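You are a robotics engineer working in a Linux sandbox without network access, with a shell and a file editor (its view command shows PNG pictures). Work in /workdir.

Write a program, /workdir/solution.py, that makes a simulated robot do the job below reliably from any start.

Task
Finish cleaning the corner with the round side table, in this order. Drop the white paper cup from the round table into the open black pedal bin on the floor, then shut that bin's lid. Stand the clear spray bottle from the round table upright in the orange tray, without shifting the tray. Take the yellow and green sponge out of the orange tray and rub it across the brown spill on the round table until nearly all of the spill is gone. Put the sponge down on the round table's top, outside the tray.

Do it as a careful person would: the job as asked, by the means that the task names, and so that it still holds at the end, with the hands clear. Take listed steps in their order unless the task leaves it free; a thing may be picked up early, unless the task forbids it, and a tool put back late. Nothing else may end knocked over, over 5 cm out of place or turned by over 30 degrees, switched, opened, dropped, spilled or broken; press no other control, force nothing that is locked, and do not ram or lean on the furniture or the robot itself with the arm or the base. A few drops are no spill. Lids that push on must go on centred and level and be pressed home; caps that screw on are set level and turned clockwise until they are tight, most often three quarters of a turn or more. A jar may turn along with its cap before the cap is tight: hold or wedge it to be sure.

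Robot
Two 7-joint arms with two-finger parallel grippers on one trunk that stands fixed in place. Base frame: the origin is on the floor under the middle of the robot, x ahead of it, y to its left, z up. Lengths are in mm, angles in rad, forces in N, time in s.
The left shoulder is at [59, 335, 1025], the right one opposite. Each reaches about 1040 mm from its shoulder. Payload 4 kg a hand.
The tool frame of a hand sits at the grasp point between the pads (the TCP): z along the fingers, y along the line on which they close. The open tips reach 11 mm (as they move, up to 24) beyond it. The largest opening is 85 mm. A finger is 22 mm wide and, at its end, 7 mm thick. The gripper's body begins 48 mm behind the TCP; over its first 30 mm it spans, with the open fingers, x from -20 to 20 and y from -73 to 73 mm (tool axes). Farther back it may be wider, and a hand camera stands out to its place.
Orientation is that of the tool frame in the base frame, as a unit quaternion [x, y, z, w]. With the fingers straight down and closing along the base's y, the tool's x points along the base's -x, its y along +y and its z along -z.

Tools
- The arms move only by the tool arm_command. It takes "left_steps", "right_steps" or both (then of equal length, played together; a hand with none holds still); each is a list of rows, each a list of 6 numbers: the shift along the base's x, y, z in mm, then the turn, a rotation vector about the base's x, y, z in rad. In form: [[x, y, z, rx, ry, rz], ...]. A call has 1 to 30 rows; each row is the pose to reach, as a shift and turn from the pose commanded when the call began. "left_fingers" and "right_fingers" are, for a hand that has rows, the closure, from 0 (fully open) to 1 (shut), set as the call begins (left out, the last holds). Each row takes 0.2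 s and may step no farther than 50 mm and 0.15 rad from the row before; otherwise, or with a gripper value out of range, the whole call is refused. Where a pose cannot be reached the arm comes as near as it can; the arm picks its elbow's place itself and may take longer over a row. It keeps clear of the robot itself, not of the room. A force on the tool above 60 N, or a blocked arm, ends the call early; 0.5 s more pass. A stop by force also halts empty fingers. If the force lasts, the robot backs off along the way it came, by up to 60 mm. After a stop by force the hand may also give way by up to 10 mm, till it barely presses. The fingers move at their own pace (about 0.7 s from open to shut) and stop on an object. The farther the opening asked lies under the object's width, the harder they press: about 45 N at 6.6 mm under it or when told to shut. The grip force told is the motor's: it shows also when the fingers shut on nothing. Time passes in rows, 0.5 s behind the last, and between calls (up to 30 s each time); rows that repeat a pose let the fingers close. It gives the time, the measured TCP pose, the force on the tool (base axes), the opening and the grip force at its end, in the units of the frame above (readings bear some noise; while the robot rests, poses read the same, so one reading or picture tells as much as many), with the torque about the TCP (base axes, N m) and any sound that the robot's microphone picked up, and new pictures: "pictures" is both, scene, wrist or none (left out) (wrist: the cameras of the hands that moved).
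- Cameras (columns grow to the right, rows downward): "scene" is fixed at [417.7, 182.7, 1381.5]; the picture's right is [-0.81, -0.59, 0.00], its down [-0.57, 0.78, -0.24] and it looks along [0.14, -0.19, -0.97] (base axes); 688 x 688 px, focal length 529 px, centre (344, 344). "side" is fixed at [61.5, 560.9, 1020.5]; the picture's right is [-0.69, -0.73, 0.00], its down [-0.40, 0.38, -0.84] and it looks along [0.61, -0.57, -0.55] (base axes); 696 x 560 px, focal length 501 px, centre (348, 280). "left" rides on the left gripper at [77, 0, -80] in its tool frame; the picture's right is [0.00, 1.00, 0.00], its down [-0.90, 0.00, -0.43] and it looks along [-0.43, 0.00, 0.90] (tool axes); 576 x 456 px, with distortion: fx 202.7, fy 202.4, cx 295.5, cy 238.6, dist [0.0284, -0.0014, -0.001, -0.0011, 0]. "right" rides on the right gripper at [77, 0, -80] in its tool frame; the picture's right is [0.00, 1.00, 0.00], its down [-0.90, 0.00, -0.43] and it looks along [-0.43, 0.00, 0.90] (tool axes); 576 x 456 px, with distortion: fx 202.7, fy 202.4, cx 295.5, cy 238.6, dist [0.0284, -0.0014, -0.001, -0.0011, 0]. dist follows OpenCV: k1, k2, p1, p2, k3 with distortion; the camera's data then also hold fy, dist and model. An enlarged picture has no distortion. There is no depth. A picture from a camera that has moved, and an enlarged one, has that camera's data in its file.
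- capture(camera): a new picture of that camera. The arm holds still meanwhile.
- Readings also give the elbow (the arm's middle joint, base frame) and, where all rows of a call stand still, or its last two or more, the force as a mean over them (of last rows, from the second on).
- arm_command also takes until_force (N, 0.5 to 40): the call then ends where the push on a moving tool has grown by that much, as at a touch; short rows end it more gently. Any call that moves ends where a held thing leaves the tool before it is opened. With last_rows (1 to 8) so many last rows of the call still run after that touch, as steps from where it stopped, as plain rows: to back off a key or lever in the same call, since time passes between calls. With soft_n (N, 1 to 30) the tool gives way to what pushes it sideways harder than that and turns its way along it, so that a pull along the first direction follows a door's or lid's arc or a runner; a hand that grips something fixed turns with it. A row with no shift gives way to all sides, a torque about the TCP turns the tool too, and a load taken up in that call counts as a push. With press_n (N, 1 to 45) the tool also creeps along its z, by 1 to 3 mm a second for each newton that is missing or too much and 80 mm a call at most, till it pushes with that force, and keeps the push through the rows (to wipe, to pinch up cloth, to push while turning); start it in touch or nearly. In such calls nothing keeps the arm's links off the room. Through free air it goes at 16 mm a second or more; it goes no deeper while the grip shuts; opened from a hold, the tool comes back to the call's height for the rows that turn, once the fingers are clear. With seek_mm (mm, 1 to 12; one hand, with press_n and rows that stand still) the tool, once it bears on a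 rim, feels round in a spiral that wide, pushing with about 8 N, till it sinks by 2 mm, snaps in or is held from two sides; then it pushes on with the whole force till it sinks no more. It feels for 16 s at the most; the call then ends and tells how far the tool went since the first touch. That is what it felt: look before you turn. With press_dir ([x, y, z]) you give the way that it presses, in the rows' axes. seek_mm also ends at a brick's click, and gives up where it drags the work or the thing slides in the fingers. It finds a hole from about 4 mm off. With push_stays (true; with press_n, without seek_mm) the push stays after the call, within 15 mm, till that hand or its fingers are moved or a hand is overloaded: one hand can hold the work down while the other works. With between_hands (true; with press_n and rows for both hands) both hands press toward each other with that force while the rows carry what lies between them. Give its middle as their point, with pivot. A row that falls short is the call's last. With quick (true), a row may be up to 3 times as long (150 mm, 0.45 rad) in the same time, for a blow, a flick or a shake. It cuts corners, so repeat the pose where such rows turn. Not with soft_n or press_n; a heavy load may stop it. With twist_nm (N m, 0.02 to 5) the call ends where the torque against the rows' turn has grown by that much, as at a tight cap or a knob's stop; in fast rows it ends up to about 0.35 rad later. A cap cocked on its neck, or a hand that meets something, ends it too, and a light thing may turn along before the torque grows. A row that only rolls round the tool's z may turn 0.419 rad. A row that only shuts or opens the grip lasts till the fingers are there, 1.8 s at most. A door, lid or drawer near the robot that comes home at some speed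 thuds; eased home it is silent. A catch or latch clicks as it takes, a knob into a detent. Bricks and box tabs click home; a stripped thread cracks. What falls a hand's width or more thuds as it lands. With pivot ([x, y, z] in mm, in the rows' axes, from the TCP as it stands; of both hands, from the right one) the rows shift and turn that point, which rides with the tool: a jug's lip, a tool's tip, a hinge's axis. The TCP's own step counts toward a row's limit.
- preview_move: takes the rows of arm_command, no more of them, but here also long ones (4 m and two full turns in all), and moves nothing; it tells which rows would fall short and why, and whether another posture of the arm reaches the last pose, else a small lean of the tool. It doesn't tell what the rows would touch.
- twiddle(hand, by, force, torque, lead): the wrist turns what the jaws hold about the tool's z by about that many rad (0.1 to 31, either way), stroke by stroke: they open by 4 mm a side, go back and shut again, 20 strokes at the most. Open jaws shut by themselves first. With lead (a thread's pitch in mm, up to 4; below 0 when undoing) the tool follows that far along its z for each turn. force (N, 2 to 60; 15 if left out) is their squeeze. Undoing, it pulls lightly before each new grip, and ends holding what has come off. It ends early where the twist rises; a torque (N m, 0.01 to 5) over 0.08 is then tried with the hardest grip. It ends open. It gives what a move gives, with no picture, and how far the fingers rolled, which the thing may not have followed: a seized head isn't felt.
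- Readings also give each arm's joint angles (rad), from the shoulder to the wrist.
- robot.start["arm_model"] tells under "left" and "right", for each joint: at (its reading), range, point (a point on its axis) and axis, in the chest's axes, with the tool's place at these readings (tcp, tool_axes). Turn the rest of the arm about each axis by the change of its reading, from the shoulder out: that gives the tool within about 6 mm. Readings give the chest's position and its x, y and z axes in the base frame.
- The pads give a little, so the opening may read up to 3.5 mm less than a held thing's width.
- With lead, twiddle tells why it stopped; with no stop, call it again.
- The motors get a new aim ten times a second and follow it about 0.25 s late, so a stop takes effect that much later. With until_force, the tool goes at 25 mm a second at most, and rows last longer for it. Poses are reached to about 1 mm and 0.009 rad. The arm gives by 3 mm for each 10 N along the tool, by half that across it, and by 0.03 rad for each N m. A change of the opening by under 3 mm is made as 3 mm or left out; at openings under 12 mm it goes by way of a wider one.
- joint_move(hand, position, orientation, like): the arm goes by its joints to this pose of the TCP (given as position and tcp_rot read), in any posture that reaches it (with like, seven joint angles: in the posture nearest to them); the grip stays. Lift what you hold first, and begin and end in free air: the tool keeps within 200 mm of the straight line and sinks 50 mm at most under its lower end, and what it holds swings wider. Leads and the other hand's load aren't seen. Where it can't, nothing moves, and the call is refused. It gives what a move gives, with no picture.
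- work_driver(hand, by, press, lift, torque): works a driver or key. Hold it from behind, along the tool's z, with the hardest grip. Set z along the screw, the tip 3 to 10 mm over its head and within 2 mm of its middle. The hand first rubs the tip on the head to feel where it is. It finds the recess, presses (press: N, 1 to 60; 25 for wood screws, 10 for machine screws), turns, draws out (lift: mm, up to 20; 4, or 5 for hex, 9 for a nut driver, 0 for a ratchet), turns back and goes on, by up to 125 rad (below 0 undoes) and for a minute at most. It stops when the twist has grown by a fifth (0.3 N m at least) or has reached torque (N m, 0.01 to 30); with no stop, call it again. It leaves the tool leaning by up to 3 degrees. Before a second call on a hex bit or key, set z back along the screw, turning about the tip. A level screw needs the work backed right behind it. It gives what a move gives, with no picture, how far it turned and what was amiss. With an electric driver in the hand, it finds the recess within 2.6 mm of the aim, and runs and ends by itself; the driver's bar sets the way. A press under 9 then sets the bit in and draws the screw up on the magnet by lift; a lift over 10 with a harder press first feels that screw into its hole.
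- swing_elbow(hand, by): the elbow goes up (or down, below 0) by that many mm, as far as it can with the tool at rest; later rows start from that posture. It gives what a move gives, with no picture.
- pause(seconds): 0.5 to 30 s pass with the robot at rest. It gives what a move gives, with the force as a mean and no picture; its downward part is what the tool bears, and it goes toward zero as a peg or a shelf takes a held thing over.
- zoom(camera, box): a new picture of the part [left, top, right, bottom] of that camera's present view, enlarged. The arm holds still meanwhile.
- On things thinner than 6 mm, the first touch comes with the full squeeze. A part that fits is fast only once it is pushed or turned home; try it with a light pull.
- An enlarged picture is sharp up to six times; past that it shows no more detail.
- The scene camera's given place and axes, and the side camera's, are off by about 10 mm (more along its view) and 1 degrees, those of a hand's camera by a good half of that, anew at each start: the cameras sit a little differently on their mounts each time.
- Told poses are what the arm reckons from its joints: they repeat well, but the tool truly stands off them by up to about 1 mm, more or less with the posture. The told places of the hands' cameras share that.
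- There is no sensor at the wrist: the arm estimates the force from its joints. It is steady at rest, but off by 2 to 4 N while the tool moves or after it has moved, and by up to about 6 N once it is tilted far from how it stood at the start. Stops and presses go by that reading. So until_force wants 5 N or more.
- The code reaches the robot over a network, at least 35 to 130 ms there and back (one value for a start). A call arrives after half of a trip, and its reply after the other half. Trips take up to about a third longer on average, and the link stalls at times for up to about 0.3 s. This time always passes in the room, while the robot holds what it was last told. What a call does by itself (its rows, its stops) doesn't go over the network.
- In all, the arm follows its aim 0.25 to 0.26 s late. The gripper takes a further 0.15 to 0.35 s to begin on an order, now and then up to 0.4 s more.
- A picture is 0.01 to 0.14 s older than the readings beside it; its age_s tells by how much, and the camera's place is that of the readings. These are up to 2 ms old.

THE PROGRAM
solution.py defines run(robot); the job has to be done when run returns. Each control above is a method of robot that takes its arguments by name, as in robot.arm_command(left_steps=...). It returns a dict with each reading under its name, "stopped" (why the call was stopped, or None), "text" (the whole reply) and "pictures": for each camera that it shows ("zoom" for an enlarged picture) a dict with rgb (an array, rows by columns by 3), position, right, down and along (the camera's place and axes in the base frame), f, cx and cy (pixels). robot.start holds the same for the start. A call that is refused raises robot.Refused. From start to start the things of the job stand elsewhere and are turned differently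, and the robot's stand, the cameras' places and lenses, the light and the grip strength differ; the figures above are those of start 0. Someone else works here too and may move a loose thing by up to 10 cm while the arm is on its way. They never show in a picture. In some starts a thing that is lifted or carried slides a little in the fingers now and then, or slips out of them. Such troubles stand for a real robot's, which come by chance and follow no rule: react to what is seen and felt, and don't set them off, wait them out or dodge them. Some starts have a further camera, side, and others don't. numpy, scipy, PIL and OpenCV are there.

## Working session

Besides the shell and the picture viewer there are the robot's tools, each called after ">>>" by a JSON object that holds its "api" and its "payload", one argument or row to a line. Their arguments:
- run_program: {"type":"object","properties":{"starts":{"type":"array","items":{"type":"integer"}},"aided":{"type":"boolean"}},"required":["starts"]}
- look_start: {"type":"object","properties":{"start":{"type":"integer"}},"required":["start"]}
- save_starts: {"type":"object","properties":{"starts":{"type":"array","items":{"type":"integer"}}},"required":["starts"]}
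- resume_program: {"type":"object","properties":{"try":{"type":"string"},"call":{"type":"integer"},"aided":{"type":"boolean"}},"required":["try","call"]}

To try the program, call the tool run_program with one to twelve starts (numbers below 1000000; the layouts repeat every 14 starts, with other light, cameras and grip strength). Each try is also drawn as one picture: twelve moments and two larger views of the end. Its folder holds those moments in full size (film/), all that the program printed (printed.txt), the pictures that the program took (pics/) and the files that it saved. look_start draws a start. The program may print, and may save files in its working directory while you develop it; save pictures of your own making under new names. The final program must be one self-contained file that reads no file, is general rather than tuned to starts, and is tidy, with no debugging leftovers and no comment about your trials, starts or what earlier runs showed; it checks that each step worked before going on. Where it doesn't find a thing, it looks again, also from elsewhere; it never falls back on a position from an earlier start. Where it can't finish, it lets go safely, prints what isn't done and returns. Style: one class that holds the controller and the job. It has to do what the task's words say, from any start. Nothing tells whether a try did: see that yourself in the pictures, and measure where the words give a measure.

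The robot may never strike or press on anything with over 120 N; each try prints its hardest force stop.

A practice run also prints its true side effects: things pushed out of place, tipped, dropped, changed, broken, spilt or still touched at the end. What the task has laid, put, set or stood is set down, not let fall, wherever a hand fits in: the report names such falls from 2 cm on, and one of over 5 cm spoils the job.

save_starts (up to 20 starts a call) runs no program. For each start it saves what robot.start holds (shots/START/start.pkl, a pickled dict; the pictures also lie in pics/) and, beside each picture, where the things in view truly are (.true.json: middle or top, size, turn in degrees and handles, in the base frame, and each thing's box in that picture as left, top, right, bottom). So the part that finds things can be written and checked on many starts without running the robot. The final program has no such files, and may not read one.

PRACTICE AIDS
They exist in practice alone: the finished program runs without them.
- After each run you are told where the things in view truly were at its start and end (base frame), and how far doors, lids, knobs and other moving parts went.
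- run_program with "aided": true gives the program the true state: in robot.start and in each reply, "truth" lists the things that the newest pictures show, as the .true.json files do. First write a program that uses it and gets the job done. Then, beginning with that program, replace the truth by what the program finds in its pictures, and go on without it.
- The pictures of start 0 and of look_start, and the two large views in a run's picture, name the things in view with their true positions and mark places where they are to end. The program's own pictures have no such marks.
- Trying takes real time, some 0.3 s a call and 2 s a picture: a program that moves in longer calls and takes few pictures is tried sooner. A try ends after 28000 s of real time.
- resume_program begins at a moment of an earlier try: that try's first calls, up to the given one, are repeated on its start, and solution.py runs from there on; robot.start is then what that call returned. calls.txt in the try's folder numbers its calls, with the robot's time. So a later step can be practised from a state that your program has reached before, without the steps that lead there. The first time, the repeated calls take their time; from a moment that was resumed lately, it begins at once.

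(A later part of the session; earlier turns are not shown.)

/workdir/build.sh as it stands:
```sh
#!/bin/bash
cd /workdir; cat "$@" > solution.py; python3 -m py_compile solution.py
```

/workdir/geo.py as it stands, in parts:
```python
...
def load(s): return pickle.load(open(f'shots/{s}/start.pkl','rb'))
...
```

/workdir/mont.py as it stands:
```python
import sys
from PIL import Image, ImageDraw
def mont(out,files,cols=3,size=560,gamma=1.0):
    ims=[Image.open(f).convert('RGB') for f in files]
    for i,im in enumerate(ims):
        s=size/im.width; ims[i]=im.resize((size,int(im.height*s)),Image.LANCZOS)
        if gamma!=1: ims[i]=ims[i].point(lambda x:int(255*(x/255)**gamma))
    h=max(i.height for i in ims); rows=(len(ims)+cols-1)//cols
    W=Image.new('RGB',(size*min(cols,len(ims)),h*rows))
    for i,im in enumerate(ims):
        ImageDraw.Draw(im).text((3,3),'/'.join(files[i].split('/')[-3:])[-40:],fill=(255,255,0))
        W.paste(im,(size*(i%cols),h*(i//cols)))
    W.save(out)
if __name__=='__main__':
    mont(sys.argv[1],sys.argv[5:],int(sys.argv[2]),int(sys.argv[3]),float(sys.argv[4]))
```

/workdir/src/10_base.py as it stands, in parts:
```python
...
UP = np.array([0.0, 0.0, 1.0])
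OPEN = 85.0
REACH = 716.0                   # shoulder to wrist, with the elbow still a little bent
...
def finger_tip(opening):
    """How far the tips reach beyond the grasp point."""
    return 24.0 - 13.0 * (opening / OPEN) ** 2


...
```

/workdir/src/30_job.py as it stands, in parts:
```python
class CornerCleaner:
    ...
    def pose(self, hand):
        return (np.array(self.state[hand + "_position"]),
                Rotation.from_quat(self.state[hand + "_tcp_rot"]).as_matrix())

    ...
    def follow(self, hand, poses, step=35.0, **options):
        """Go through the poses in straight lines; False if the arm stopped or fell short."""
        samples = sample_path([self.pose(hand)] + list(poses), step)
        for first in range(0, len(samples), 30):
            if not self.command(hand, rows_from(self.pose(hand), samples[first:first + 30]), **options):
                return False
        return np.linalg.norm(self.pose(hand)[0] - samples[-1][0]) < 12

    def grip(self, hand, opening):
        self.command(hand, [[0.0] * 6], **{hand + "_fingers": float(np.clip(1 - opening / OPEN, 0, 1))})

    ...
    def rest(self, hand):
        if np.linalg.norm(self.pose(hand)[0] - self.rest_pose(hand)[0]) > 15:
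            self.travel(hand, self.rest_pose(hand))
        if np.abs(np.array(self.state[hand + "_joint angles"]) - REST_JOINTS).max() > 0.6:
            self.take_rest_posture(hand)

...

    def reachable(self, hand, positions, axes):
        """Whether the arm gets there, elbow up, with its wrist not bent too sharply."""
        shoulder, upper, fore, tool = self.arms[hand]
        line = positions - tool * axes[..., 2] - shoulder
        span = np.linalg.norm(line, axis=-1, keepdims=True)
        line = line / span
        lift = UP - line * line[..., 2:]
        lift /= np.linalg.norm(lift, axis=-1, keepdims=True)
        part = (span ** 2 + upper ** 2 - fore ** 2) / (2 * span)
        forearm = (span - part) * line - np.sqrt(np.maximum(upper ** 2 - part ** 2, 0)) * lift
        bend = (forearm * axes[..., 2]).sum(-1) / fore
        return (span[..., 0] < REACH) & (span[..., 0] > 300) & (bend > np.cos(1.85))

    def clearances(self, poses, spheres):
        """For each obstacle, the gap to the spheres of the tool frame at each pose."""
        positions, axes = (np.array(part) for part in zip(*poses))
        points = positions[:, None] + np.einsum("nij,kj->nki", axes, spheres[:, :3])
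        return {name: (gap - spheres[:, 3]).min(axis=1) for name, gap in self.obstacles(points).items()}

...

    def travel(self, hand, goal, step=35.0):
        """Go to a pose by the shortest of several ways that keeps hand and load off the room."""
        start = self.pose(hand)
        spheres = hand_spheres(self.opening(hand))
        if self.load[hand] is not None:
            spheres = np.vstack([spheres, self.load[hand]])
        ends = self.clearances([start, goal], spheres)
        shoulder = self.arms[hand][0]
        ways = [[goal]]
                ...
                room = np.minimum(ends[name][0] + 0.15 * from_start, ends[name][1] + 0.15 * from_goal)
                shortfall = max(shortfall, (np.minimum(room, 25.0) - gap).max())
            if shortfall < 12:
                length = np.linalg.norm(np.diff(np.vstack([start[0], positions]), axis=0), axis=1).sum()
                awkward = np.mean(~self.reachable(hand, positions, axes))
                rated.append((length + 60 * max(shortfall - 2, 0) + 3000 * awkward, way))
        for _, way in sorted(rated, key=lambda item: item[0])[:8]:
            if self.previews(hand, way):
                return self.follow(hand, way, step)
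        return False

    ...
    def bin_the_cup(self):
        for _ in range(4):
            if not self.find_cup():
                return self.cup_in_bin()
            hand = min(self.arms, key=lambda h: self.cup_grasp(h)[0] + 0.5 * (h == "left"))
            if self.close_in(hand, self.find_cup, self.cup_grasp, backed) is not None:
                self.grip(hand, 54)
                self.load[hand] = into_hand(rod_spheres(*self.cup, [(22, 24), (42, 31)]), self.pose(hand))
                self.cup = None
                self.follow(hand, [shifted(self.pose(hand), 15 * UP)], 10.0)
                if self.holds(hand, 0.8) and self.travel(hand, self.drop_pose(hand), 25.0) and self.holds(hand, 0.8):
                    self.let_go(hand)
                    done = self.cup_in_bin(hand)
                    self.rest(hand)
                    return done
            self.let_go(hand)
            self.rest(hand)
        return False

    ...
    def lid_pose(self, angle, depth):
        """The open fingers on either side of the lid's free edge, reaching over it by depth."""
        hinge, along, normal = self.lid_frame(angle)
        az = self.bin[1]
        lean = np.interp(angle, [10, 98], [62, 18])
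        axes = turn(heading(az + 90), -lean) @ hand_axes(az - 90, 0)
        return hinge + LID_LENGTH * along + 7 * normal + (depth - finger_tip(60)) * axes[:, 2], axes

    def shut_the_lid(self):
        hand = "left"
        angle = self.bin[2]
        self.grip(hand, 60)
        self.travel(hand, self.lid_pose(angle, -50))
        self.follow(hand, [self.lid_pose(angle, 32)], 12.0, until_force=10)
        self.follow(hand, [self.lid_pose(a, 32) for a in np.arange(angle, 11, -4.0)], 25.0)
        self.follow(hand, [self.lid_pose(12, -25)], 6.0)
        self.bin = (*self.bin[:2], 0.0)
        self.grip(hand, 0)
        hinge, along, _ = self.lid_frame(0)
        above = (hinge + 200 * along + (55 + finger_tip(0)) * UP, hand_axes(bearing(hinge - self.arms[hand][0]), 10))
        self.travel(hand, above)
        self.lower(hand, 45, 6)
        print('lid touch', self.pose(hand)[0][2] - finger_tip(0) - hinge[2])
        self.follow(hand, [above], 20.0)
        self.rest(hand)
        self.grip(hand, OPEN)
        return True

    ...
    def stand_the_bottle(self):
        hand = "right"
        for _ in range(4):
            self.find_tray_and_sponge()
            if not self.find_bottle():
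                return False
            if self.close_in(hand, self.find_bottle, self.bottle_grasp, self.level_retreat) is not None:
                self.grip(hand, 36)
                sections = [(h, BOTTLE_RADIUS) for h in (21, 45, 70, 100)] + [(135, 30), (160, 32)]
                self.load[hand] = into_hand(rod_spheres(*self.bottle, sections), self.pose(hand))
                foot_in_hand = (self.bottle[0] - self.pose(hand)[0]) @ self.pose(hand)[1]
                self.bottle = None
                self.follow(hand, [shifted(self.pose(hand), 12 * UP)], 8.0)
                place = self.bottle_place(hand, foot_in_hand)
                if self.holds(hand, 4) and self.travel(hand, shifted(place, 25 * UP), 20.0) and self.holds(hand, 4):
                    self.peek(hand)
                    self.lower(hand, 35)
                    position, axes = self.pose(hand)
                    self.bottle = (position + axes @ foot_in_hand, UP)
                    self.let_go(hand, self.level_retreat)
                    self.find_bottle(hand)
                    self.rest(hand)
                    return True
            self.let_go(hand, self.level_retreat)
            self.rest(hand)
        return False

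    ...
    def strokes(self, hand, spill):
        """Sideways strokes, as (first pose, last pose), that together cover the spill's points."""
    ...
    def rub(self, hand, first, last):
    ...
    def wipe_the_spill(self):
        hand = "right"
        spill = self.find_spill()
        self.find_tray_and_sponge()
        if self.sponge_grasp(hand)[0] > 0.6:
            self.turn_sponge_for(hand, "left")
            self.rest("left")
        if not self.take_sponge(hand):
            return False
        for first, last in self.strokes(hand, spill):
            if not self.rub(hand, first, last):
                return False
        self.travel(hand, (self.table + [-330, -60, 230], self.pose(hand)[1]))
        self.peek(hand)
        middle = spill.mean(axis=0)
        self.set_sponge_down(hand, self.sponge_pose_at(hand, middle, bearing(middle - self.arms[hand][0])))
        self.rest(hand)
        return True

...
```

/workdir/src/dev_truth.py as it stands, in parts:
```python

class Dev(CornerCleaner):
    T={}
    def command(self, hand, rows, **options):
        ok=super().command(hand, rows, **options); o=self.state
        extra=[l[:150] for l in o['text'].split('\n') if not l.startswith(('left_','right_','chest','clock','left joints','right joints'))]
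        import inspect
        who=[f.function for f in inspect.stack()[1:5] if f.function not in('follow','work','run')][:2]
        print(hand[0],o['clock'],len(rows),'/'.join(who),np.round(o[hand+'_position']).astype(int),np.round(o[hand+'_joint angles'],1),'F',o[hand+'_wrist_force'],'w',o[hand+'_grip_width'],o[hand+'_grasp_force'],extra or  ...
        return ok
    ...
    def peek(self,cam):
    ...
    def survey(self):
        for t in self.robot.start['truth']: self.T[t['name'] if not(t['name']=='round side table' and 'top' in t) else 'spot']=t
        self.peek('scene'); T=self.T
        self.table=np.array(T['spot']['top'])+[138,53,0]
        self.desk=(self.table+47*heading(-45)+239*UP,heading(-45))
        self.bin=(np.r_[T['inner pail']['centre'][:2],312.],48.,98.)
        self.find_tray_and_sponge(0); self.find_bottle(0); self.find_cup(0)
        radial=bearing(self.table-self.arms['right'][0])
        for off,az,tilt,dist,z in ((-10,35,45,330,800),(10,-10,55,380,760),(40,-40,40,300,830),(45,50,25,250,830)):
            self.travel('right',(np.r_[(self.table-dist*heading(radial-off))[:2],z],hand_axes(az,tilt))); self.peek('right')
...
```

```bash
cd /workdir; R=$(ls -d runs/* | tail -1); ls $R; cut -c1-175 $R/printed.txt
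```

```text
calls.txt
film
film.png
log.jsonl
pics
printed.txt
solution.py
l 2.4 9 wake [370 400 840] [-0.8  0.5 -0.7  2.2  0.5  0.6  2.8] F [-1.2, -1.4, -1.2] w 85.2 0.0 
r 13.2 9 wake [ 370 -400  840] [-0.8  0.5 -0.7  2.2  0.5  0.6  2.8] F [-0.3, 1.9, -0.6] w 85.2 0.1 
r 24.3 10 travel/travel [ 576 -288  800] [-0.8  0.9 -0.7  2.2  0.2 -0.3  0.8] F [1.0, -2.6, 0.1] w 85.2 0.1 
r 30.0 20 travel/travel [ 503 -178  760] [ 0.6  1.1 -0.3  2.4 -0.9 -1.3 -0.1] F [-0.4, -1.9, 1.2] w 85.2 0.0 
r 32.2 6 travel/travel [619 -24 829] [ 0.6  1.  -0.4  1.3 -2.  -1.3  1. ] F [2.1, -0.6, 1.1] w 85.2 0.0 
r 36.0 15 travel/travel [675 -30 831] [-0.2  1.3 -1.3  1.3 -1.8 -1.   2.9] F [-0.7, -1.2, 0.1] w 85.2 0.1 
r 38.4 6 travel/travel [ 592 -117  684] [-0.3  1.4 -1.1  1.9 -0.9 -1.   1.6] F [-1.9, 1.2, 1.7] w 85.2 0.0 
r 39.8 4 close_in/bin_the_cup [ 621 -108  631] [-0.2  1.5 -1.1  1.8 -0.9 -1.   1.6] F [-0.6, 0.2, 1.9] w 85.2 0.0 
r 40.8 2 close_in/bin_the_cup [ 636 -102  602] [-0.2  1.6 -1.1  1.7 -0.9 -0.9  1.7] F [-0.1, -1.5, 0.8] w 85.2 0.1 
r 42.9 3 close_in/bin_the_cup [653 -96 571] [-0.2  1.7 -1.   1.6 -0.8 -0.9  1.7] F [-0.4, -0.1, 0.3] w 85.2 0.1 
r 45.6 1 grip/bin_the_cup [652 -97 571] [-0.2  1.7 -1.   1.6 -0.8 -0.9  1.7] F [-2.1, -0.9, 1.6] w 55.2 3.3 
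r 47.1 2 bin_the_cup [653 -97 586] [-0.2  1.6 -1.   1.6 -0.9 -0.9  1.7] F [0.8, -1.2, 1.1] w 64.1 1.6 
r 52.2 21 travel/travel [608 225 398] [ 0.6  2.  -1.1  0.5 -1.2 -0.4  2.4] F [-2.1, -1.2, 1.3] w 54.0 2.4 
r 53.4 1 grip/let_go [607 226 397] [ 0.6  2.  -1.1  0.5 -1.2 -0.4  2.4] F [-1.5, -1.6, 1.3] w 85.2 0.0 ['heard: thud']
r 55.0 5 let_go/bin_the_cup [572 189 471] [ 0.4  1.9 -1.   1.1 -0.8 -0.6  1.9] F [1.1, 0.6, -1.1] w 85.2 0.0 
   MOVED used paper cup [653.0, -96.0, 556.0] [595.0, 266.0, 79.0] -11.0 82
r 61.2 27 travel/travel [ 369 -399  840] [-1.2  1.1 -1.6  2.4 -1.8 -1.2  2. ] F [0.4, 0.6, 1.9] w 85.2 0.1 
bin_the_cup True
l 68.7 1 grip/shut_the_lid [370 400 840] [-0.4  0.3 -0.2  2.4  0.   0.3  0.2] F [-0.3, 0.9, -0.2] w 60.5 0.0 
l 72.3 14 travel/travel [717 346 642] [0.1 1.2 0.  1.2 0.4 0.6 0.3] F [0.7, 0.5, -0.6] w 60.5 0.0 
l 76.1 7 shut_the_lid [731 364 564] [0.1 1.4 0.  1.1 0.4 0.5 0.3] F [1.0, -1.3, -1.2] w 60.5 0.0 
l 82.1 22 shut_the_lid [536 145 377] [ 1.1  2.1  0.4  0.7  0.7  1.  -1. ] F [-0.4, 1.4, -1.2] w 60.5 0.4 
l 84.7 10 shut_the_lid [500 106 396] [ 1.2  2.   0.3  0.7  0.7  1.1 -1.1] F [1.2, 0.9, -0.5] w 60.5 0.1 ['heard: thud']
l 86.2 1 grip/shut_the_lid [500 106 396] [ 1.2  2.   0.3  0.7  0.7  1.1 -1.1] F [1.3, 0.8, -0.2] w 0.0 31.7 
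l 89.3 11 travel/travel [566 180 391] [ 0.3  1.6  0.   1.3  0.8  0.  -1.1] F [-0.3, -1.0, -1.2] w 0.0 32.2 
l 91.1 6 lower/shut_the_lid [565 180 371] [ 0.3  1.7  0.   1.3  0.8  0.  -1.1] F [-0.3, -0.3, -0.4] w 0.0 30.1 ["stopped in row 4 (left hand): the force on the tool changed by
lid touch 35.0
l 92.0 2 shut_the_lid [567 179 391] [ 0.3  1.6  0.   1.3  0.7  0.  -1.1] F [-1.1, -0.7, 0.5] w 0.0 32.1 
l 96.8 19 travel/travel [370 400 840] [-0.8  0.4 -0.7  2.4  0.7  0.4 -0.4] F [-1.1, -1.0, -0.7] w 0.0 32.2 
l 101.1 1 grip/shut_the_lid [370 400 840] [-0.4  0.3 -0.2  2.4  0.1  0.3  0.2] F [0.1, 0.3, -2.2] w 85.2 0.0 
shut_the_lid True
r 109.3 20 travel/travel [ 608 -332  623] [-0.8  2.  -0.8  2.   0.5 -1.4  1.2] F [0.5, -0.3, 0.0] w 85.2 0.1 
r 110.7 4 close_in/stand_the_bottle [ 668 -333  615] [-0.8  2.  -0.8  1.9  0.4 -1.3  1.1] F [-0.3, -2.1, -0.6] w 85.2 0.0 
r 111.8 2 close_in/stand_the_bottle [ 703 -331  610] [-0.7  2.  -0.9  1.8  0.4 -1.2  1.1] F [-0.4, -1.1, -1.3] w 85.2 0.0 
r 113.8 3 close_in/stand_the_bottle [ 738 -332  605] [-0.7  1.9 -0.9  1.7  0.4 -1.1  1.1] F [-1.3, -3.2, 0.3] w 85.2 0.1 
r 115.4 1 grip/stand_the_bottle [ 738 -333  604] [-0.7  1.9 -0.9  1.7  0.4 -1.1  1.1] F [-1.1, -1.3, 1.7] w 40.3 22.8 
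r 116.3 2 stand_the_bottle [ 738 -332  616] [-0.7  1.9 -0.9  1.7  0.3 -1.1  1.1] F [1.3, -0.9, -1.9] w 40.3 22.3 
r 120.5 16 travel/travel [ 865 -125  632] [-0.2  1.9 -1.1  1.2  0.2 -0.7  1.1] F [0.1, -2.1, -1.0] w 40.3 22.1 
   MOVED spray bottle [743.0, -332.0, 593.0] [869.0, -122.0, 622.0] -30.0 0
r 122.6 5 lower/stand_the_bottle [ 865 -125  607] [-0.2  1.9 -1.1  1.1  0.3 -0.7  1.1] F [-0.5, -1.9, 0.5] w 40.3 22.1 ["stopped in row 5 (right hand): the force on the tool c
r 124.0 1 grip/let_go [ 865 -125  607] [-0.2  1.9 -1.1  1.1  0.3 -0.7  1.1] F [-0.6, -1.9, -0.3] w 85.2 0.1 
r 125.6 5 let_go/stand_the_bottle [ 777 -148  621] [-0.4  1.9 -1.   1.5  0.3 -1.   1.1] F [1.3, 0.0, -0.4] w 85.2 0.2 
   MOVED spray bottle [869.0, -122.0, 622.0] [869.0, -122.0, 596.0] -30.0 0
r 130.7 20 travel/travel [ 370 -399  839] [-1.2  0.8 -1.4  2.4 -1.9 -0.9  2.1] F [0.2, -1.0, 0.6] w 85.2 0.0 
stand_the_bottle True
l 142.0 19 travel/travel [810  41 682] [ 0.1  1.4 -0.5  1.   0.3  0.4  0.5] F [-1.2, 0.3, -0.8] w 85.2 0.0 
l 143.4 3 close_in/take_sponge [822  32 624] [ 0.1  1.5 -0.5  0.8  0.3  0.4  0.5] F [-1.9, -0.2, -1.1] w 85.2 0.0 
l 144.4 2 close_in/take_sponge [829  25 590] [ 0.1  1.6 -0.5  0.7  0.3  0.4  0.6] F [-1.6, 0.2, 0.2] w 85.2 0.2 
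l 146.5 3 close_in/take_sponge [835  17 557] [ 0.2  1.7 -0.6  0.5  0.3  0.5  0.6] F [-2.0, -0.3, -0.2] w 85.2 0.0 
l 148.0 1 grip/take_sponge [836  18 559] [ 0.2  1.7 -0.6  0.5  0.3  0.5  0.6] F [-2.1, 1.1, 0.8] w 43.7 6.9 
l 149.0 2 take_sponge/turn_sponge_for [834  19 565] [ 0.1  1.7 -0.6  0.6  0.3  0.5  0.6] F [-3.0, 0.3, -2.7] w 43.2 4.9 
l 151.5 8 travel/travel [818 -15 569] [ 0.7  1.6  0.5  0.6 -0.2  0.5 -0.7] F [0.1, 1.0, -1.0] w 43.2 5.2 
l 152.7 2 lower/set_sponge_down [819 -17 558] [ 0.7  1.7  0.5  0.6 -0.2  0.5 -0.7] F [-0.8, 0.8, 3.3] w 43.7 7.1 
l 155.0 1 grip/let_go [819 -17 560] [ 0.7  1.7  0.5  0.6 -0.2  0.5 -0.7] F [-0.3, 0.4, -1.6] w 85.2 0.1 
l 156.7 5 let_go/set_sponge_down [794 -16 642] [ 0.7  1.4  0.5  0.9 -0.1  0.4 -0.6] F [0.2, 0.0, -0.8] w 85.2 0.1 
   MOVED sponge [838.0, 15.0, 540.0] [824.0, -16.0, 540.0] None None
l 162.3 20 travel/travel [372 400 840] [-0.4  0.3 -0.2  2.4  0.   0.3  0.2] F [-0.3, 0.1, -1.8] w 85.2 0.0 
r 167.1 19 travel/travel [791 -17 685] [ 0.6  1.3  0.3  0.9 -0.   0.5 -0.5] F [-1.7, -2.4, 1.4] w 85.2 0.1 
r 168.5 4 close_in/take_sponge [804 -17 625] [ 0.6  1.4  0.3  0.8 -0.   0.5 -0.6] F [0.2, -1.6, 0.6] w 85.2 0.1 
r 169.6 2 close_in/take_sponge [812 -16 591] [ 0.6  1.5  0.3  0.7 -0.   0.5 -0.6] F [-0.2, -1.0, 1.6] w 85.2 0.1 
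r 171.6 3 close_in/take_sponge [820 -16 557] [ 0.5  1.6  0.3  0.6 -0.   0.5 -0.6] F [0.1, -2.9, -1.1] w 85.2 0.0 
r 173.0 1 grip/take_sponge [821 -16 560] [ 0.5  1.6  0.3  0.6 -0.   0.5 -0.6] F [-1.5, -1.6, 2.6] w 43.2 6.1 
r 174.0 2 take_sponge/wipe_the_spill [819 -16 565] [ 0.5  1.6  0.3  0.6 -0.   0.5 -0.6] F [-0.2, -2.2, -0.5] w 42.7 5.3 
r 180.7 28 travel/travel [ 766 -267  569] [-0.2  1.4 -0.3  1.3  0.3  0.1  0.3] F [0.0, -1.5, 0.6] w 42.7 4.7 
r 182.1 3 lower/rub [ 767 -267  559] [-0.2  1.4 -0.3  1.2  0.3  0.   0.3] F [-0.7, -1.5, 1.4] w 43.2 5.6 ["stopped in row 3 (right hand): the force on the tool changed by as m
r 186.7 20 rub/wipe_the_spill [ 766 -262  552] [-0.2  1.4 -0.3  1.2  0.3  0.   0.3] F [-1.5, 5.0, 6.7] w 43.7 7.5 
r 187.6 2 rub/wipe_the_spill [ 764 -273  564] [-0.2  1.4 -0.3  1.3  0.3  0.   0.3] F [0.2, -1.6, 0.2] w 42.7 5.7 
r 189.3 5 travel/travel [ 712 -305  568] [-0.1  1.3 -0.1  1.5  0.1 -0.2  0.1] F [0.3, -0.1, -1.2] w 42.7 4.8 
r 190.7 3 lower/rub [ 712 -304  560] [-0.1  1.3 -0.1  1.5  0.1 -0.2  0.1] F [-1.7, -2.0, 0.1] w 43.2 5.5 ["stopped in row 3 (right hand): the force on the tool changed by as m
r 195.7 22 rub/wipe_the_spill [ 713 -299  552] [-0.1  1.3 -0.1  1.5  0.1 -0.2  0.1] F [-1.2, 2.1, 7.4] w 43.7 7.7 
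r 196.6 2 rub/wipe_the_spill [ 708 -311  562] [-0.1  1.3 -0.1  1.5  0.1 -0.2  0.1] F [-0.2, 0.1, 0.7] w 43.2 5.4 
r 198.7 6 travel/travel [ 785 -251  569] [-0.1  1.4 -0.3  1.2  0.3  0.1  0.3] F [-1.0, 0.9, -0.2] w 42.7 5.4 
r 200.0 3 lower/rub [ 786 -251  561] [-0.1  1.4 -0.3  1.2  0.3  0.1  0.3] F [1.6, -0.8, 2.8] w 43.2 5.6 ["stopped in row 3 (right hand): the force on the tool changed by as mu
r 203.8 16 rub/wipe_the_spill [ 786 -245  553] [-0.1  1.5 -0.3  1.1  0.3  0.1  0.3] F [-2.1, 4.8, 6.7] w 43.7 6.9 
r 204.7 2 rub/wipe_the_spill [ 783 -258  562] [-0.1  1.4 -0.3  1.2  0.3  0.1  0.3] F [-0.8, 0.0, 0.0] w 42.7 5.2 
r 206.1 3 travel/travel [ 752 -292  569] [-0.   1.3 -0.1  1.4  0.1 -0.1  0.1] F [-0.6, -1.3, -0.4] w 42.7 5.1 
r 207.6 3 lower/rub [ 753 -292  559] [-0.   1.4 -0.1  1.4  0.1 -0.1  0.1] F [-0.8, -3.4, 0.9] w 43.2 6.4 ["stopped in row 3 (right hand): the force on the tool changed by as m
r 208.9 4 rub/wipe_the_spill [ 753 -288  555] [-0.   1.4 -0.1  1.4  0.1 -0.1  0.1] F [-3.1, 2.3, 5.3] w 43.2 6.7 
r 209.9 2 rub/wipe_the_spill [ 750 -296  564] [-0.   1.3 -0.1  1.4  0.1 -0.1  0.1] F [0.1, -0.8, -0.1] w 42.7 5.5 
r 212.6 9 travel/travel [ 553 -227  751] [ 0.2  0.8  0.   2.2 -0.1 -0.3  0. ] F [-0.3, -1.8, 0.0] w 42.7 4.3 
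   MOVED sponge [824.0, -16.0, 540.0] [561.0, -224.0, 727.0] None None
r 215.7 11 travel/travel [ 741 -221  564] [ 0.1  1.3 -0.   1.4 -0.  -0.1  0. ] F [-0.8, -1.0, 3.0] w 42.7 5.2 
r 216.8 2 lower/set_sponge_down [ 743 -220  556] [ 0.2  1.4 -0.   1.4 -0.  -0.1  0. ] F [-1.4, -0.8, 6.2] w 43.7 7.0 
r 219.5 1 grip/let_go [ 743 -220  557] [ 0.2  1.4 -0.   1.4 -0.  -0.1  0. ] F [0.3, -0.6, 1.1] w 85.2 0.1 
r 221.2 5 let_go/set_sponge_down [ 721 -224  640] [ 0.1  1.2 -0.   1.6 -0.  -0.1  0. ] F [0.3, -1.5, 2.2] w 85.2 0.1 
   MOVED sponge [561.0, -224.0, 727.0] [747.0, -217.0, 537.0] None None
r 225.6 14 travel/travel [ 371 -400  840] [-0.4  0.3 -0.1  2.4  0.   0.3  0.2] F [-0.7, -1.9, 0.0] w 85.2 0.1 
wipe_the_spill True
```

```bash
cd /workdir
R=runs/008_start4/pics; python3 mont.py v/a.png 4 480 0.85 $(ls $R/*.png | grep -v 000_ | sed -n '1,5p;7,9p;10p;13,15p') $(ls $R/*.png | tail -3)
```

```text
(no output)
```

View /workdir/v/a.png

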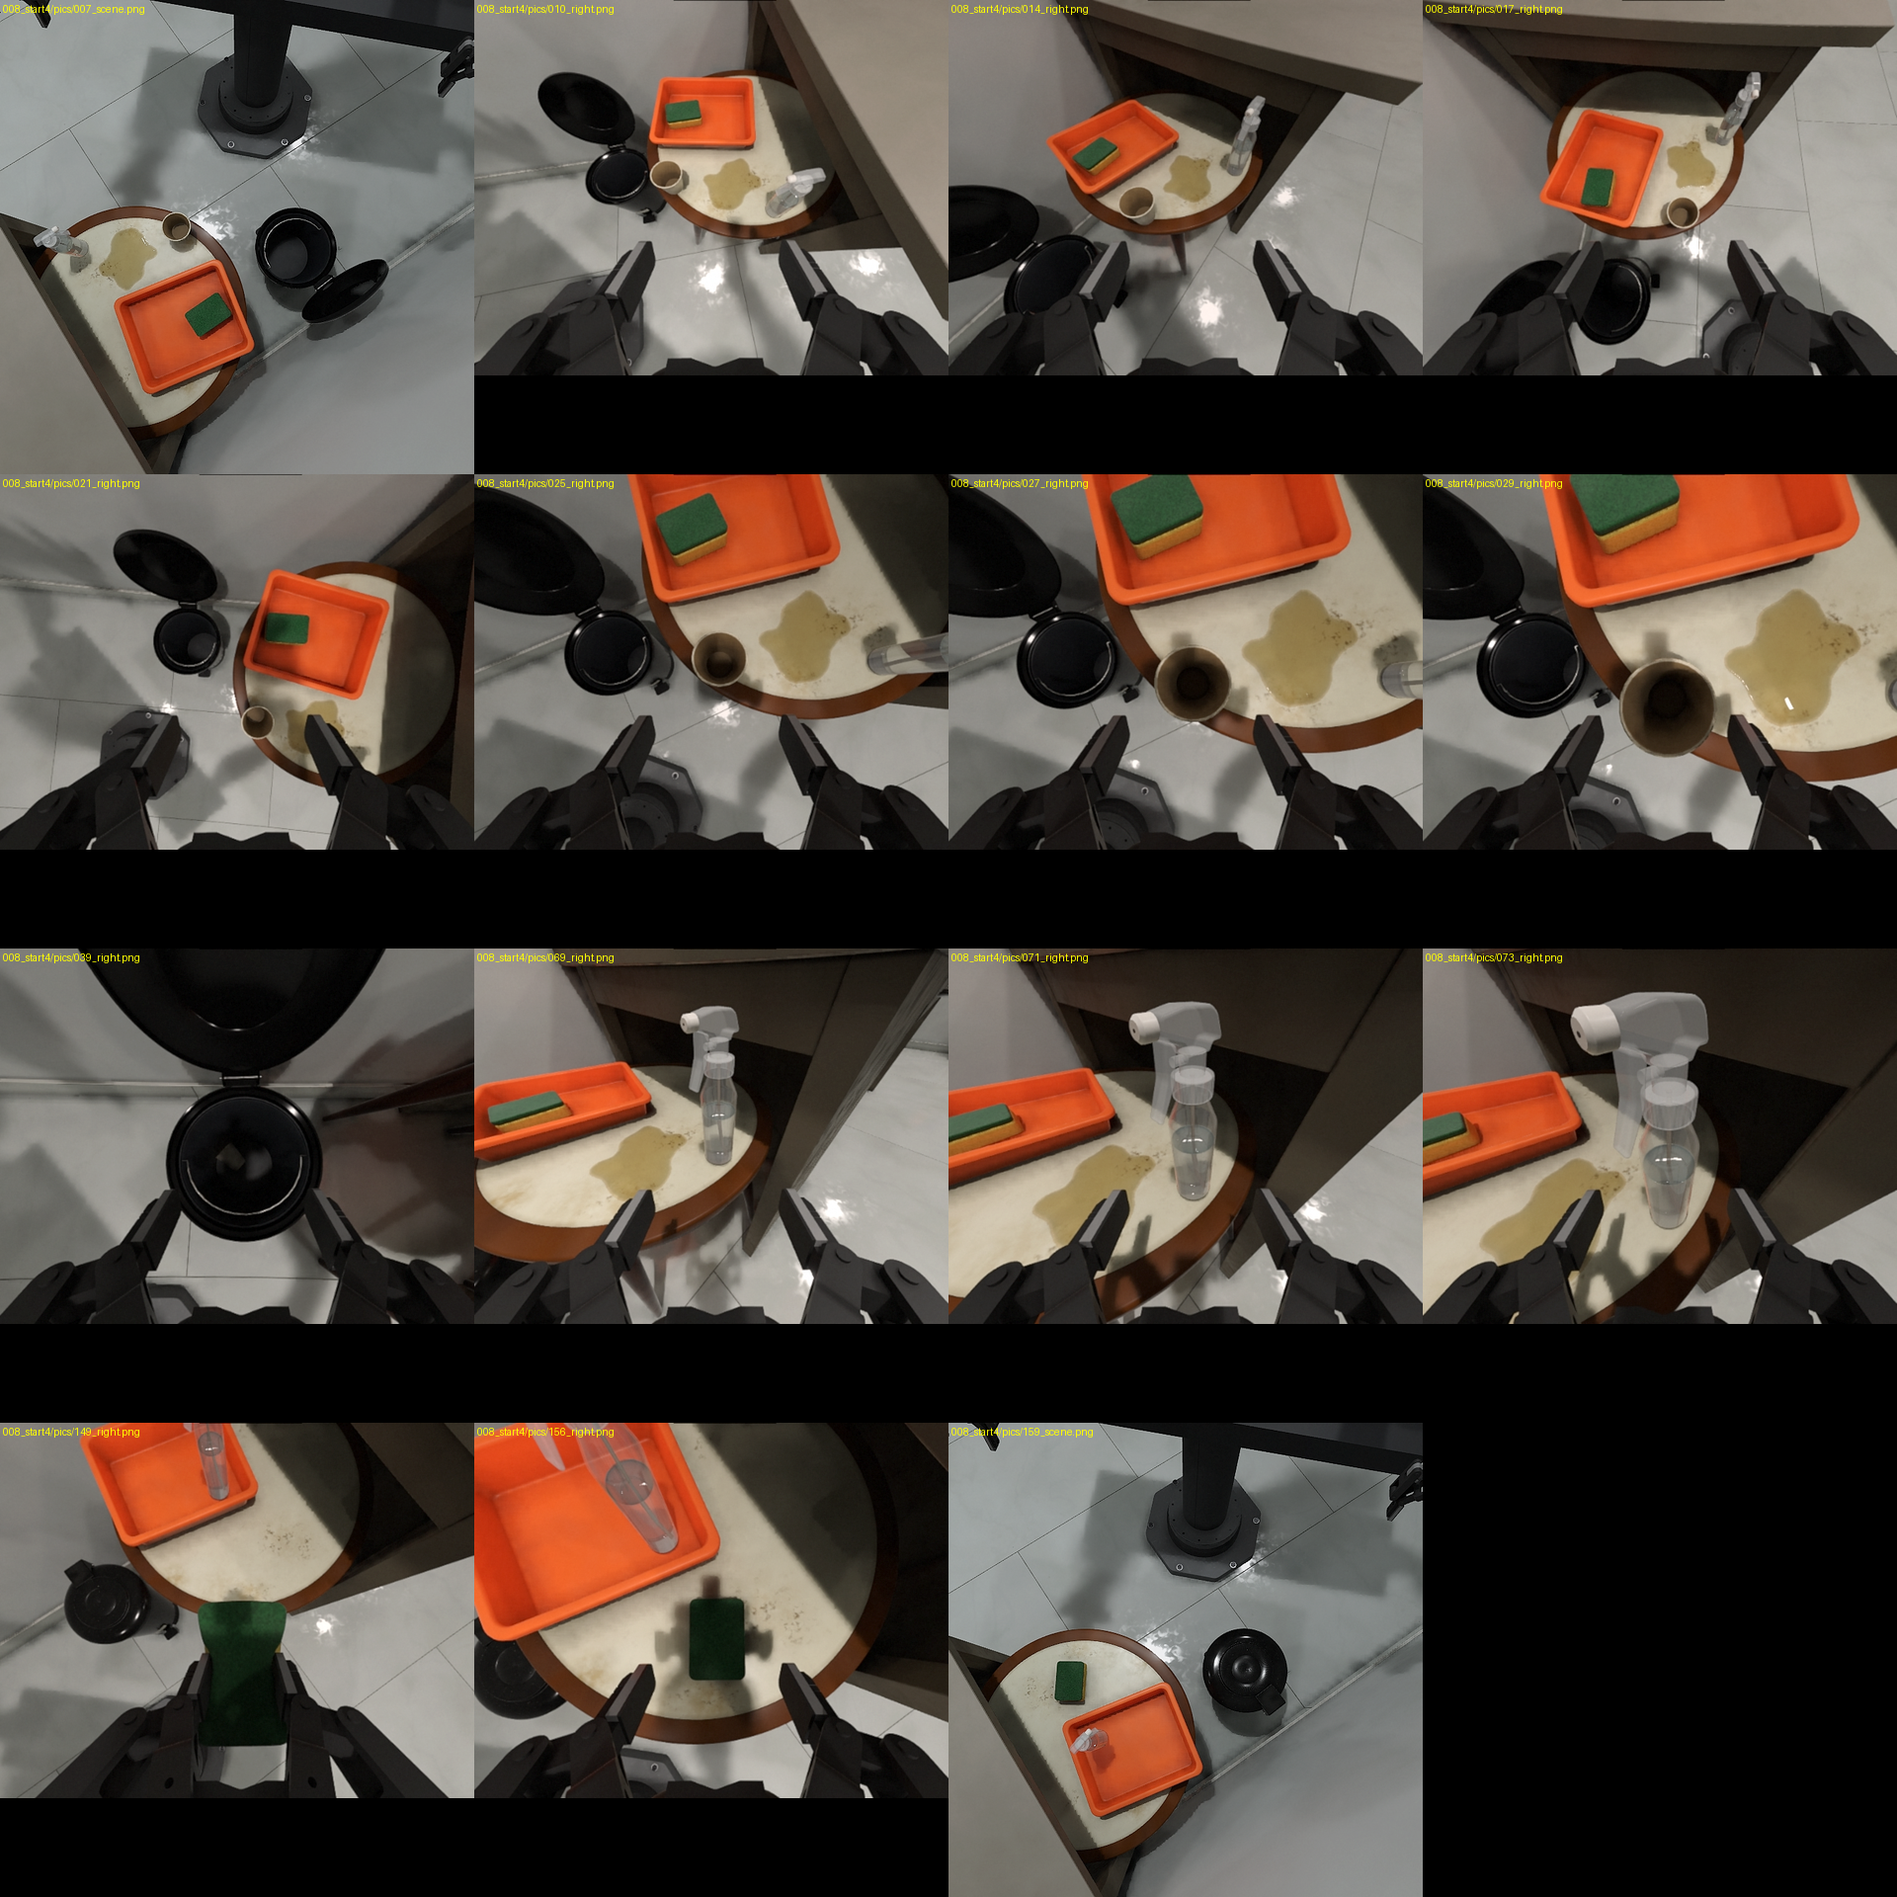

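```bash
cd /workdir; python3 - <<'E'
s=open('src/30_job.py').read()
old=s[s.index('    def reachable('):s.index('    def clearances(')]
new='''    def high_elbow(self, hand, positions, axes):
        """The wrist and the highest place of the elbow for tool poses."""
        shoulder, upper, fore, tool = self.arms[hand]
        wrist = positions - tool * axes[..., 2]
        span = np.linalg.norm(wrist - shoulder, axis=-1, keepdims=True)
        line = (wrist - shoulder) / span
        lift = UP - line * line[..., 2:]
        lift /= np.linalg.norm(lift, axis=-1, keepdims=True)
        part = (span ** 2 + upper ** 2 - fore ** 2) / (2 * span)
        return wrist, shoulder + part * line + np.sqrt(np.maximum(upper ** 2 - part ** 2, 0)) * lift

    def reachable(self, hand, positions, axes):
        """Whether the arm gets there, elbow up, with its wrist not bent too sharply."""
        shoulder, _, fore, _ = self.arms[hand]
        wrist, elbow = self.high_elbow(hand, positions, axes)
        span = np.linalg.norm(wrist - shoulder, axis=-1)
        bend = ((wrist - elbow) * axes[..., 2]).sum(-1) / fore
        return (span < REACH) & (span > 300) & (bend > np.cos(1.85))

    def raise_elbow(self, hand):
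        sag = self.high_elbow(hand, *self.pose(hand))[1][2] - self.state[hand + "_elbow"][2]
        if sag > 70:
            self.state = self.robot.swing_elbow(hand=hand, by=float(sag - 15))

'''
s=s.replace(old,new)
s=s.replace('''                return self.follow(hand, way, step)
''','''                arrived = self.follow(hand, way, step)
                if arrived and self.load[hand] is None:
                    self.raise_elbow(hand)
                return arrived
''')
s=s.replace("print('lid touch', self.pose(hand)[0][2] - finger_tip(0) - hinge[2])","log('lid touch', self.pose(hand)[0][2] - finger_tip(0) - hinge[2])")
s=s.replace("""        self.rest(hand)
        self.grip(hand, OPEN)
        return True""","""        self.peek(hand)
        self.rest(hand)
        self.grip(hand, OPEN)
        return True""")
s=s.replace("""        self.travel(hand, self.lid_pose(angle, -50))
""","""        self.travel(hand, self.lid_pose(angle, -50))
        self.peek(hand)
""")
s=s.replace("""        for first, last in self.strokes(hand, spill):
            if not self.rub(hand, first, last):
                return False
""","""        for k, (first, last) in enumerate(self.strokes(hand, spill)):
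            if not self.rub(hand, first, last):
                return False
            if k < 2:
                self.travel(hand, (self.table + [-330, -60, 230], self.pose(hand)[1]))
                self.peek(hand)
""")
open('src/30_job.py','w').write(s)
d=open('src/dev_truth.py').read()
d=d.replace("print(","log(").replace("class Dev(","def log(*a):\n    with open('dev.txt','a') as f: print(*a,file=f)\nclass Dev(")
d=d.replace("((-10,35,45,330,800),(10,-10,55,380,760),(40,-40,40,300,830),(45,50,25,250,830))","((-10,30,45,330,800),(15,5,60,390,730),(40,-30,35,290,830))")
d=d.replace("    def travel(self","""    def raise_elbow(self,hand):
        a=self.state; super().raise_elbow(hand)
        if a is not self.state: log('   elbow',a[hand+'_elbow'],self.state[hand+'_elbow'],np.round(self.state[hand+'_joint angles'],1),self.state['clock'],self.state[hand+'_position'])
    def travel(self""")
open('src/dev_truth.py','w').write(d)
E
./build.sh src/10_base.py src/30_job.py src/dev_truth.py
```

```text
(no output)
```

>>> {"api": "run_program", "payload": {
  "starts": [2,5,6,7,9,27],
  "aided": true
}}

```text
start 2: the program ran to its end; ended at 237 s after 154 calls; force stops 0; side effects: none; picture: runs/009_start2/film.png
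truly, at the start (base frame, mm): used paper cup middle [772.0, -243.0, 556.0], turned -127.0 degrees; inner pail middle [571.0, 260.0, 173.0], turned -42.0 degrees; floor bin lid middle [688.0, 390.0, 427.0], turned to 98.0 degrees (shut 0.0, open 98.0); spray bottle middle [707.0, -297.0, 593.0], turned -45.0 degrees; orange tray top [835.0, 0.0, 524.0], turned -57.0 degrees; sponge middle [802.0, 50.0, 540.0]; round side table top [710.0, -185.0, 521.0], turned -45.0 degrees; plastic tray middle [835.0, 0.0, 543.0], turned -57.0 degrees
truly, at the end (base frame, mm): used paper cup middle [554.0, 242.0, 88.0], turned -23.0 degrees; inner pail middle [571.0, 260.0, 173.0], turned -42.0 degrees; floor bin lid middle [584.0, 275.0, 331.0], turned to -0.0 degrees (shut 0.0, open 98.0); spray bottle middle [915.0, -34.0, 596.0], turned -22.0 degrees; orange tray top [835.0, 0.0, 524.0], turned -57.0 degrees; sponge middle [710.0, -187.0, 537.0]; round side table top [710.0, -185.0, 521.0], turned -45.0 degrees
truly, parts that move: floor bin lid turns from 0 (shut) to 98 (open) degrees: 98 at the start, -0 to 98 on the way, -0 at the end; clear spray bottle trigger turns from 0 (shut) to 20 (open) degrees: -0 at the start, -0 to -0 on the way, -0 at the end; floor bin pail handle turns from 0 (shut) to 180 (open) degrees: -0 at the start, -0 to -0 on the way, -0 at the end; floor bin pedal turns from 0 (shut) to 10 (open) degrees: -0 at the start, -0 to -0 on the way, -0 at the end
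bin_the_cup True
shut_the_lid True
stand_the_bottle True
wipe_the_spill True

start 5: the program ran to its end; ended at 260 s after 198 calls; force stops 0; side effects: none; picture: runs/009_start5/film.png
truly, at the start (base frame, mm): used paper cup middle [547.0, -155.0, 556.0], turned -146.0 degrees; inner pail middle [501.0, 190.0, 173.0], turned -42.0 degrees; floor bin lid middle [617.0, 319.0, 427.0], turned to 98.0 degrees (shut 0.0, open 98.0); spray bottle middle [636.0, -368.0, 593.0], turned -45.0 degrees; orange tray top [764.0, -71.0, 524.0], turned -57.0 degrees; sponge middle [732.0, -21.0, 540.0]; round side table top [639.0, -256.0, 521.0], turned -45.0 degrees; clear spray bottle trigger middle [618.0, -349.0, 672.0], turned to -0.0 degrees (shut 0.0, open 20.0); spray head middle [630.0, -362.0, 618.0], turned -45.0 degrees; plastic tray middle [764.0, -71.0, 543.0], turned -57.0 degrees; round side table middle [777.0, -203.0, 261.0], turned -45.0 degrees
truly, at the end (base frame, mm): used paper cup middle [490.0, 148.0, 79.0], turned -155.0 degrees; inner pail middle [501.0, 189.0, 173.0], turned -42.0 degrees; floor bin lid middle [514.0, 204.0, 331.0], turned to -0.0 degrees (shut 0.0, open 98.0); spray bottle middle [636.0, -368.0, 593.0], turned -45.0 degrees; orange tray top [766.0, -72.0, 524.0], turned -57.0 degrees; sponge middle [638.0, -256.0, 537.0]; round side table top [639.0, -256.0, 521.0], turned -45.0 degrees; clear spray bottle trigger middle [618.0, -349.0, 672.0], turned to -0.0 degrees (shut 0.0, open 20.0); spray head middle [630.0, -362.0, 618.0], turned -45.0 degrees
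truly, parts that move: floor bin lid turns from 0 (shut) to 98 (open) degrees: 98 at the start, -0 to 98 on the way, -0 at the end; clear spray bottle trigger turns from 0 (shut) to 20 (open) degrees: -0 at the start, -0 to -0 on the way, -0 at the end; floor bin pail handle turns from 0 (shut) to 180 (open) degrees: -0 at the start, -0 to -0 on the way, -0 at the end; floor bin pedal turns from 0 (shut) to 10 (open) degrees: -0 at the start, -0 to -0 on the way, -0 at the end
bin_the_cup True
shut_the_lid True
stand_the_bottle False
wipe_the_spill True

start 6: the program ran to its end; ended at 247 s after 202 calls; force stops 0; side effects: none; picture: runs/009_start6/film.png
truly, at the start (base frame, mm): used paper cup middle [559.0, -95.0, 556.0], turned 17.0 degrees; inner pail middle [501.0, 260.0, 173.0], turned -42.0 degrees; floor bin lid middle [617.0, 390.0, 427.0], turned to 98.0 degrees (shut 0.0, open 98.0); spray bottle middle [637.0, -297.0, 593.0], turned -45.0 degrees; orange tray top [764.0, 0.0, 524.0], turned -57.0 degrees; sponge middle [732.0, 50.0, 540.0]; round side table top [639.0, -185.0, 521.0], turned -45.0 degrees; clear spray bottle trigger middle [618.0, -278.0, 672.0], turned to -0.0 degrees (shut 0.0, open 20.0); spray head middle [630.0, -291.0, 618.0], turned -45.0 degrees; plastic tray middle [764.0, 0.0, 543.0], turned -57.0 degrees
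truly, at the end (base frame, mm): used paper cup middle [488.0, 219.0, 79.0], turned -5.0 degrees; inner pail middle [501.0, 260.0, 173.0], turned -42.0 degrees; floor bin lid middle [514.0, 275.0, 331.0], turned to -0.0 degrees (shut 0.0, open 98.0); spray bottle middle [637.0, -297.0, 593.0], turned -45.0 degrees; orange tray top [766.0, 0.0, 524.0], turned -57.0 degrees; sponge middle [640.0, -184.0, 537.0]; round side table top [639.0, -185.0, 521.0], turned -45.0 degrees; clear spray bottle trigger middle [618.0, -278.0, 672.0], turned to -0.0 degrees (shut 0.0, open 20.0); spray head middle [630.0, -291.0, 618.0], turned -45.0 degrees
truly, parts that move: floor bin lid turns from 0 (shut) to 98 (open) degrees: 98 at the start, -0 to 98 on the way, -0 at the end; clear spray bottle trigger turns from 0 (shut) to 20 (open) degrees: -0 at the start, -0 to -0 on the way, -0 at the end; floor bin pail handle turns from 0 (shut) to 180 (open) degrees: -0 at the start, -0 to -0 on the way, -0 at the end; floor bin pedal turns from 0 (shut) to 10 (open) degrees: -0 at the start, -0 to -0 on the way, -0 at the end
bin_the_cup True
shut_the_lid True
stand_the_bottle False
wipe_the_spill True

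start 7: the program ran to its end; ended at 268 s after 195 calls; force stops 0; side effects: none; picture: runs/009_start7/film.png
truly, at the start (base frame, mm): used paper cup middle [589.0, -193.0, 556.0], turned 142.0 degrees; inner pail middle [536.0, 154.0, 173.0], turned -42.0 degrees; floor bin lid middle [653.0, 284.0, 427.0], turned to 98.0 degrees (shut 0.0, open 98.0); spray bottle middle [672.0, -403.0, 593.0], turned -45.0 degrees; orange tray top [800.0, -106.0, 524.0], turned -57.0 degrees; sponge middle [767.0, -56.0, 540.0]; round side table top [675.0, -291.0, 521.0], turned -45.0 degrees; clear spray bottle trigger middle [653.0, -384.0, 672.0], turned to -0.0 degrees (shut 0.0, open 20.0); spray head middle [666.0, -397.0, 618.0], turned -45.0 degrees; plastic tray middle [800.0, -106.0, 543.0], turned -57.0 degrees
truly, at the end (base frame, mm): used paper cup middle [548.0, 197.0, 79.0], turned 152.0 degrees; inner pail middle [536.0, 154.0, 173.0], turned -42.0 degrees; floor bin lid middle [549.0, 169.0, 331.0], turned to -0.0 degrees (shut 0.0, open 98.0); spray bottle middle [672.0, -403.0, 593.0], turned -45.0 degrees; orange tray top [803.0, -107.0, 524.0], turned -57.0 degrees; sponge middle [677.0, -292.0, 537.0]; round side table top [675.0, -291.0, 521.0], turned -45.0 degrees; clear spray bottle trigger middle [653.0, -384.0, 672.0], turned to -0.0 degrees (shut 0.0, open 20.0); spray head middle [666.0, -397.0, 618.0], turned -45.0 degrees
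truly, parts that move: floor bin lid turns from 0 (shut) to 98 (open) degrees: 98 at the start, -0 to 98 on the way, -0 at the end; clear spray bottle trigger turns from 0 (shut) to 20 (open) degrees: -0 at the start, -0 to -0 on the way, -0 at the end; floor bin pail handle turns from 0 (shut) to 180 (open) degrees: -0 at the start, -0 to -0 on the way, -0 at the end; floor bin pedal turns from 0 (shut) to 10 (open) degrees: -0 at the start, -0 to -0 on the way, -0 at the end
bin_the_cup True
shut_the_lid True
stand_the_bottle False
wipe_the_spill True

start 9: the program ran to its end; ended at 251 s after 195 calls; force stops 0; side effects: none; picture: runs/009_start9/film.png
truly, at the start (base frame, mm): used paper cup middle [571.0, -165.0, 556.0], turned 141.0 degrees; inner pail middle [536.0, 225.0, 173.0], turned -42.0 degrees; floor bin lid middle [653.0, 355.0, 427.0], turned to 98.0 degrees (shut 0.0, open 98.0); spray bottle middle [672.0, -332.0, 593.0], turned -45.0 degrees; orange tray top [800.0, -36.0, 524.0], turned -57.0 degrees; sponge middle [767.0, 14.0, 540.0]; round side table top [675.0, -220.0, 521.0], turned -45.0 degrees; clear spray bottle trigger middle [653.0, -313.0, 672.0], turned to -0.0 degrees (shut 0.0, open 20.0); spray head middle [666.0, -326.0, 618.0], turned -45.0 degrees; plastic tray middle [800.0, -36.0, 543.0], turned -57.0 degrees
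truly, at the end (base frame, mm): used paper cup middle [501.0, 199.0, 79.0], turned 133.0 degrees; inner pail middle [536.0, 225.0, 173.0], turned -42.0 degrees; floor bin lid middle [549.0, 240.0, 331.0], turned to -0.0 degrees (shut 0.0, open 98.0); spray bottle middle [672.0, -332.0, 593.0], turned -45.0 degrees; orange tray top [802.0, -36.0, 524.0], turned -57.0 degrees; sponge middle [676.0, -220.0, 537.0]; round side table top [675.0, -220.0, 521.0], turned -45.0 degrees; clear spray bottle trigger middle [653.0, -313.0, 672.0], turned to -0.0 degrees (shut 0.0, open 20.0); spray head middle [666.0, -326.0, 618.0], turned -45.0 degrees
truly, parts that move: floor bin lid turns from 0 (shut) to 98 (open) degrees: 98 at the start, -0 to 98 on the way, -0 at the end; clear spray bottle trigger turns from 0 (shut) to 20 (open) degrees: -0 at the start, -0 to -0 on the way, -0 at the end; floor bin pail handle turns from 0 (shut) to 180 (open) degrees: -0 at the start, -0 to -0 on the way, -0 at the end; floor bin pedal turns from 0 (shut) to 10 (open) degrees: -0 at the start, -0 to -0 on the way, -0 at the end
bin_the_cup True
shut_the_lid True
stand_the_bottle False
wipe_the_spill True

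start 27: the program ran to its end; ended at 240 s after 152 calls; force stops 0; side effects: none; picture: runs/009_start27/film.png
truly, at the start (base frame, mm): used paper cup middle [618.0, -61.0, 556.0], turned -130.0 degrees; inner pail middle [571.0, 260.0, 173.0], turned -42.0 degrees; floor bin lid middle [688.0, 390.0, 427.0], turned to 98.0 degrees (shut 0.0, open 98.0); spray bottle middle [707.0, -297.0, 593.0], turned -45.0 degrees; orange tray top [835.0, -1.0, 524.0], turned -57.0 degrees; sponge middle [802.0, 50.0, 540.0]; round side table top [710.0, -185.0, 521.0], turned -45.0 degrees; clear spray bottle trigger middle [688.0, -278.0, 672.0], turned to -0.0 degrees (shut 0.0, open 20.0); spray head middle [701.0, -291.0, 618.0], turned -45.0 degrees; plastic tray middle [835.0, -1.0, 543.0], turned -57.0 degrees
truly, at the end (base frame, mm): used paper cup middle [574.0, 217.0, 79.0], turned -165.0 degrees; inner pail middle [571.0, 260.0, 173.0], turned -42.0 degrees; floor bin lid middle [585.0, 275.0, 331.0], turned to -0.0 degrees (shut 0.0, open 98.0); spray bottle middle [835.0, -89.0, 596.0], turned -23.0 degrees; orange tray top [835.0, -1.0, 524.0], turned -57.0 degrees; sponge middle [710.0, -184.0, 537.0]; round side table top [710.0, -185.0, 521.0], turned -45.0 degrees
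truly, parts that move: floor bin lid turns from 0 (shut) to 98 (open) degrees: 98 at the start, -0 to 98 on the way, -0 at the end; clear spray bottle trigger turns from 0 (shut) to 20 (open) degrees: -0 at the start, -0 to -0 on the way, -0 at the end; floor bin pail handle turns from 0 (shut) to 180 (open) degrees: -0 at the start, -0 to -0 on the way, -0 at the end; floor bin pedal turns from 0 (shut) to 10 (open) degrees: -0 at the start, -0 to -0 on the way, -0 at the end
bin_the_cup True
shut_the_lid True
stand_the_bottle True
wipe_the_spill True
```

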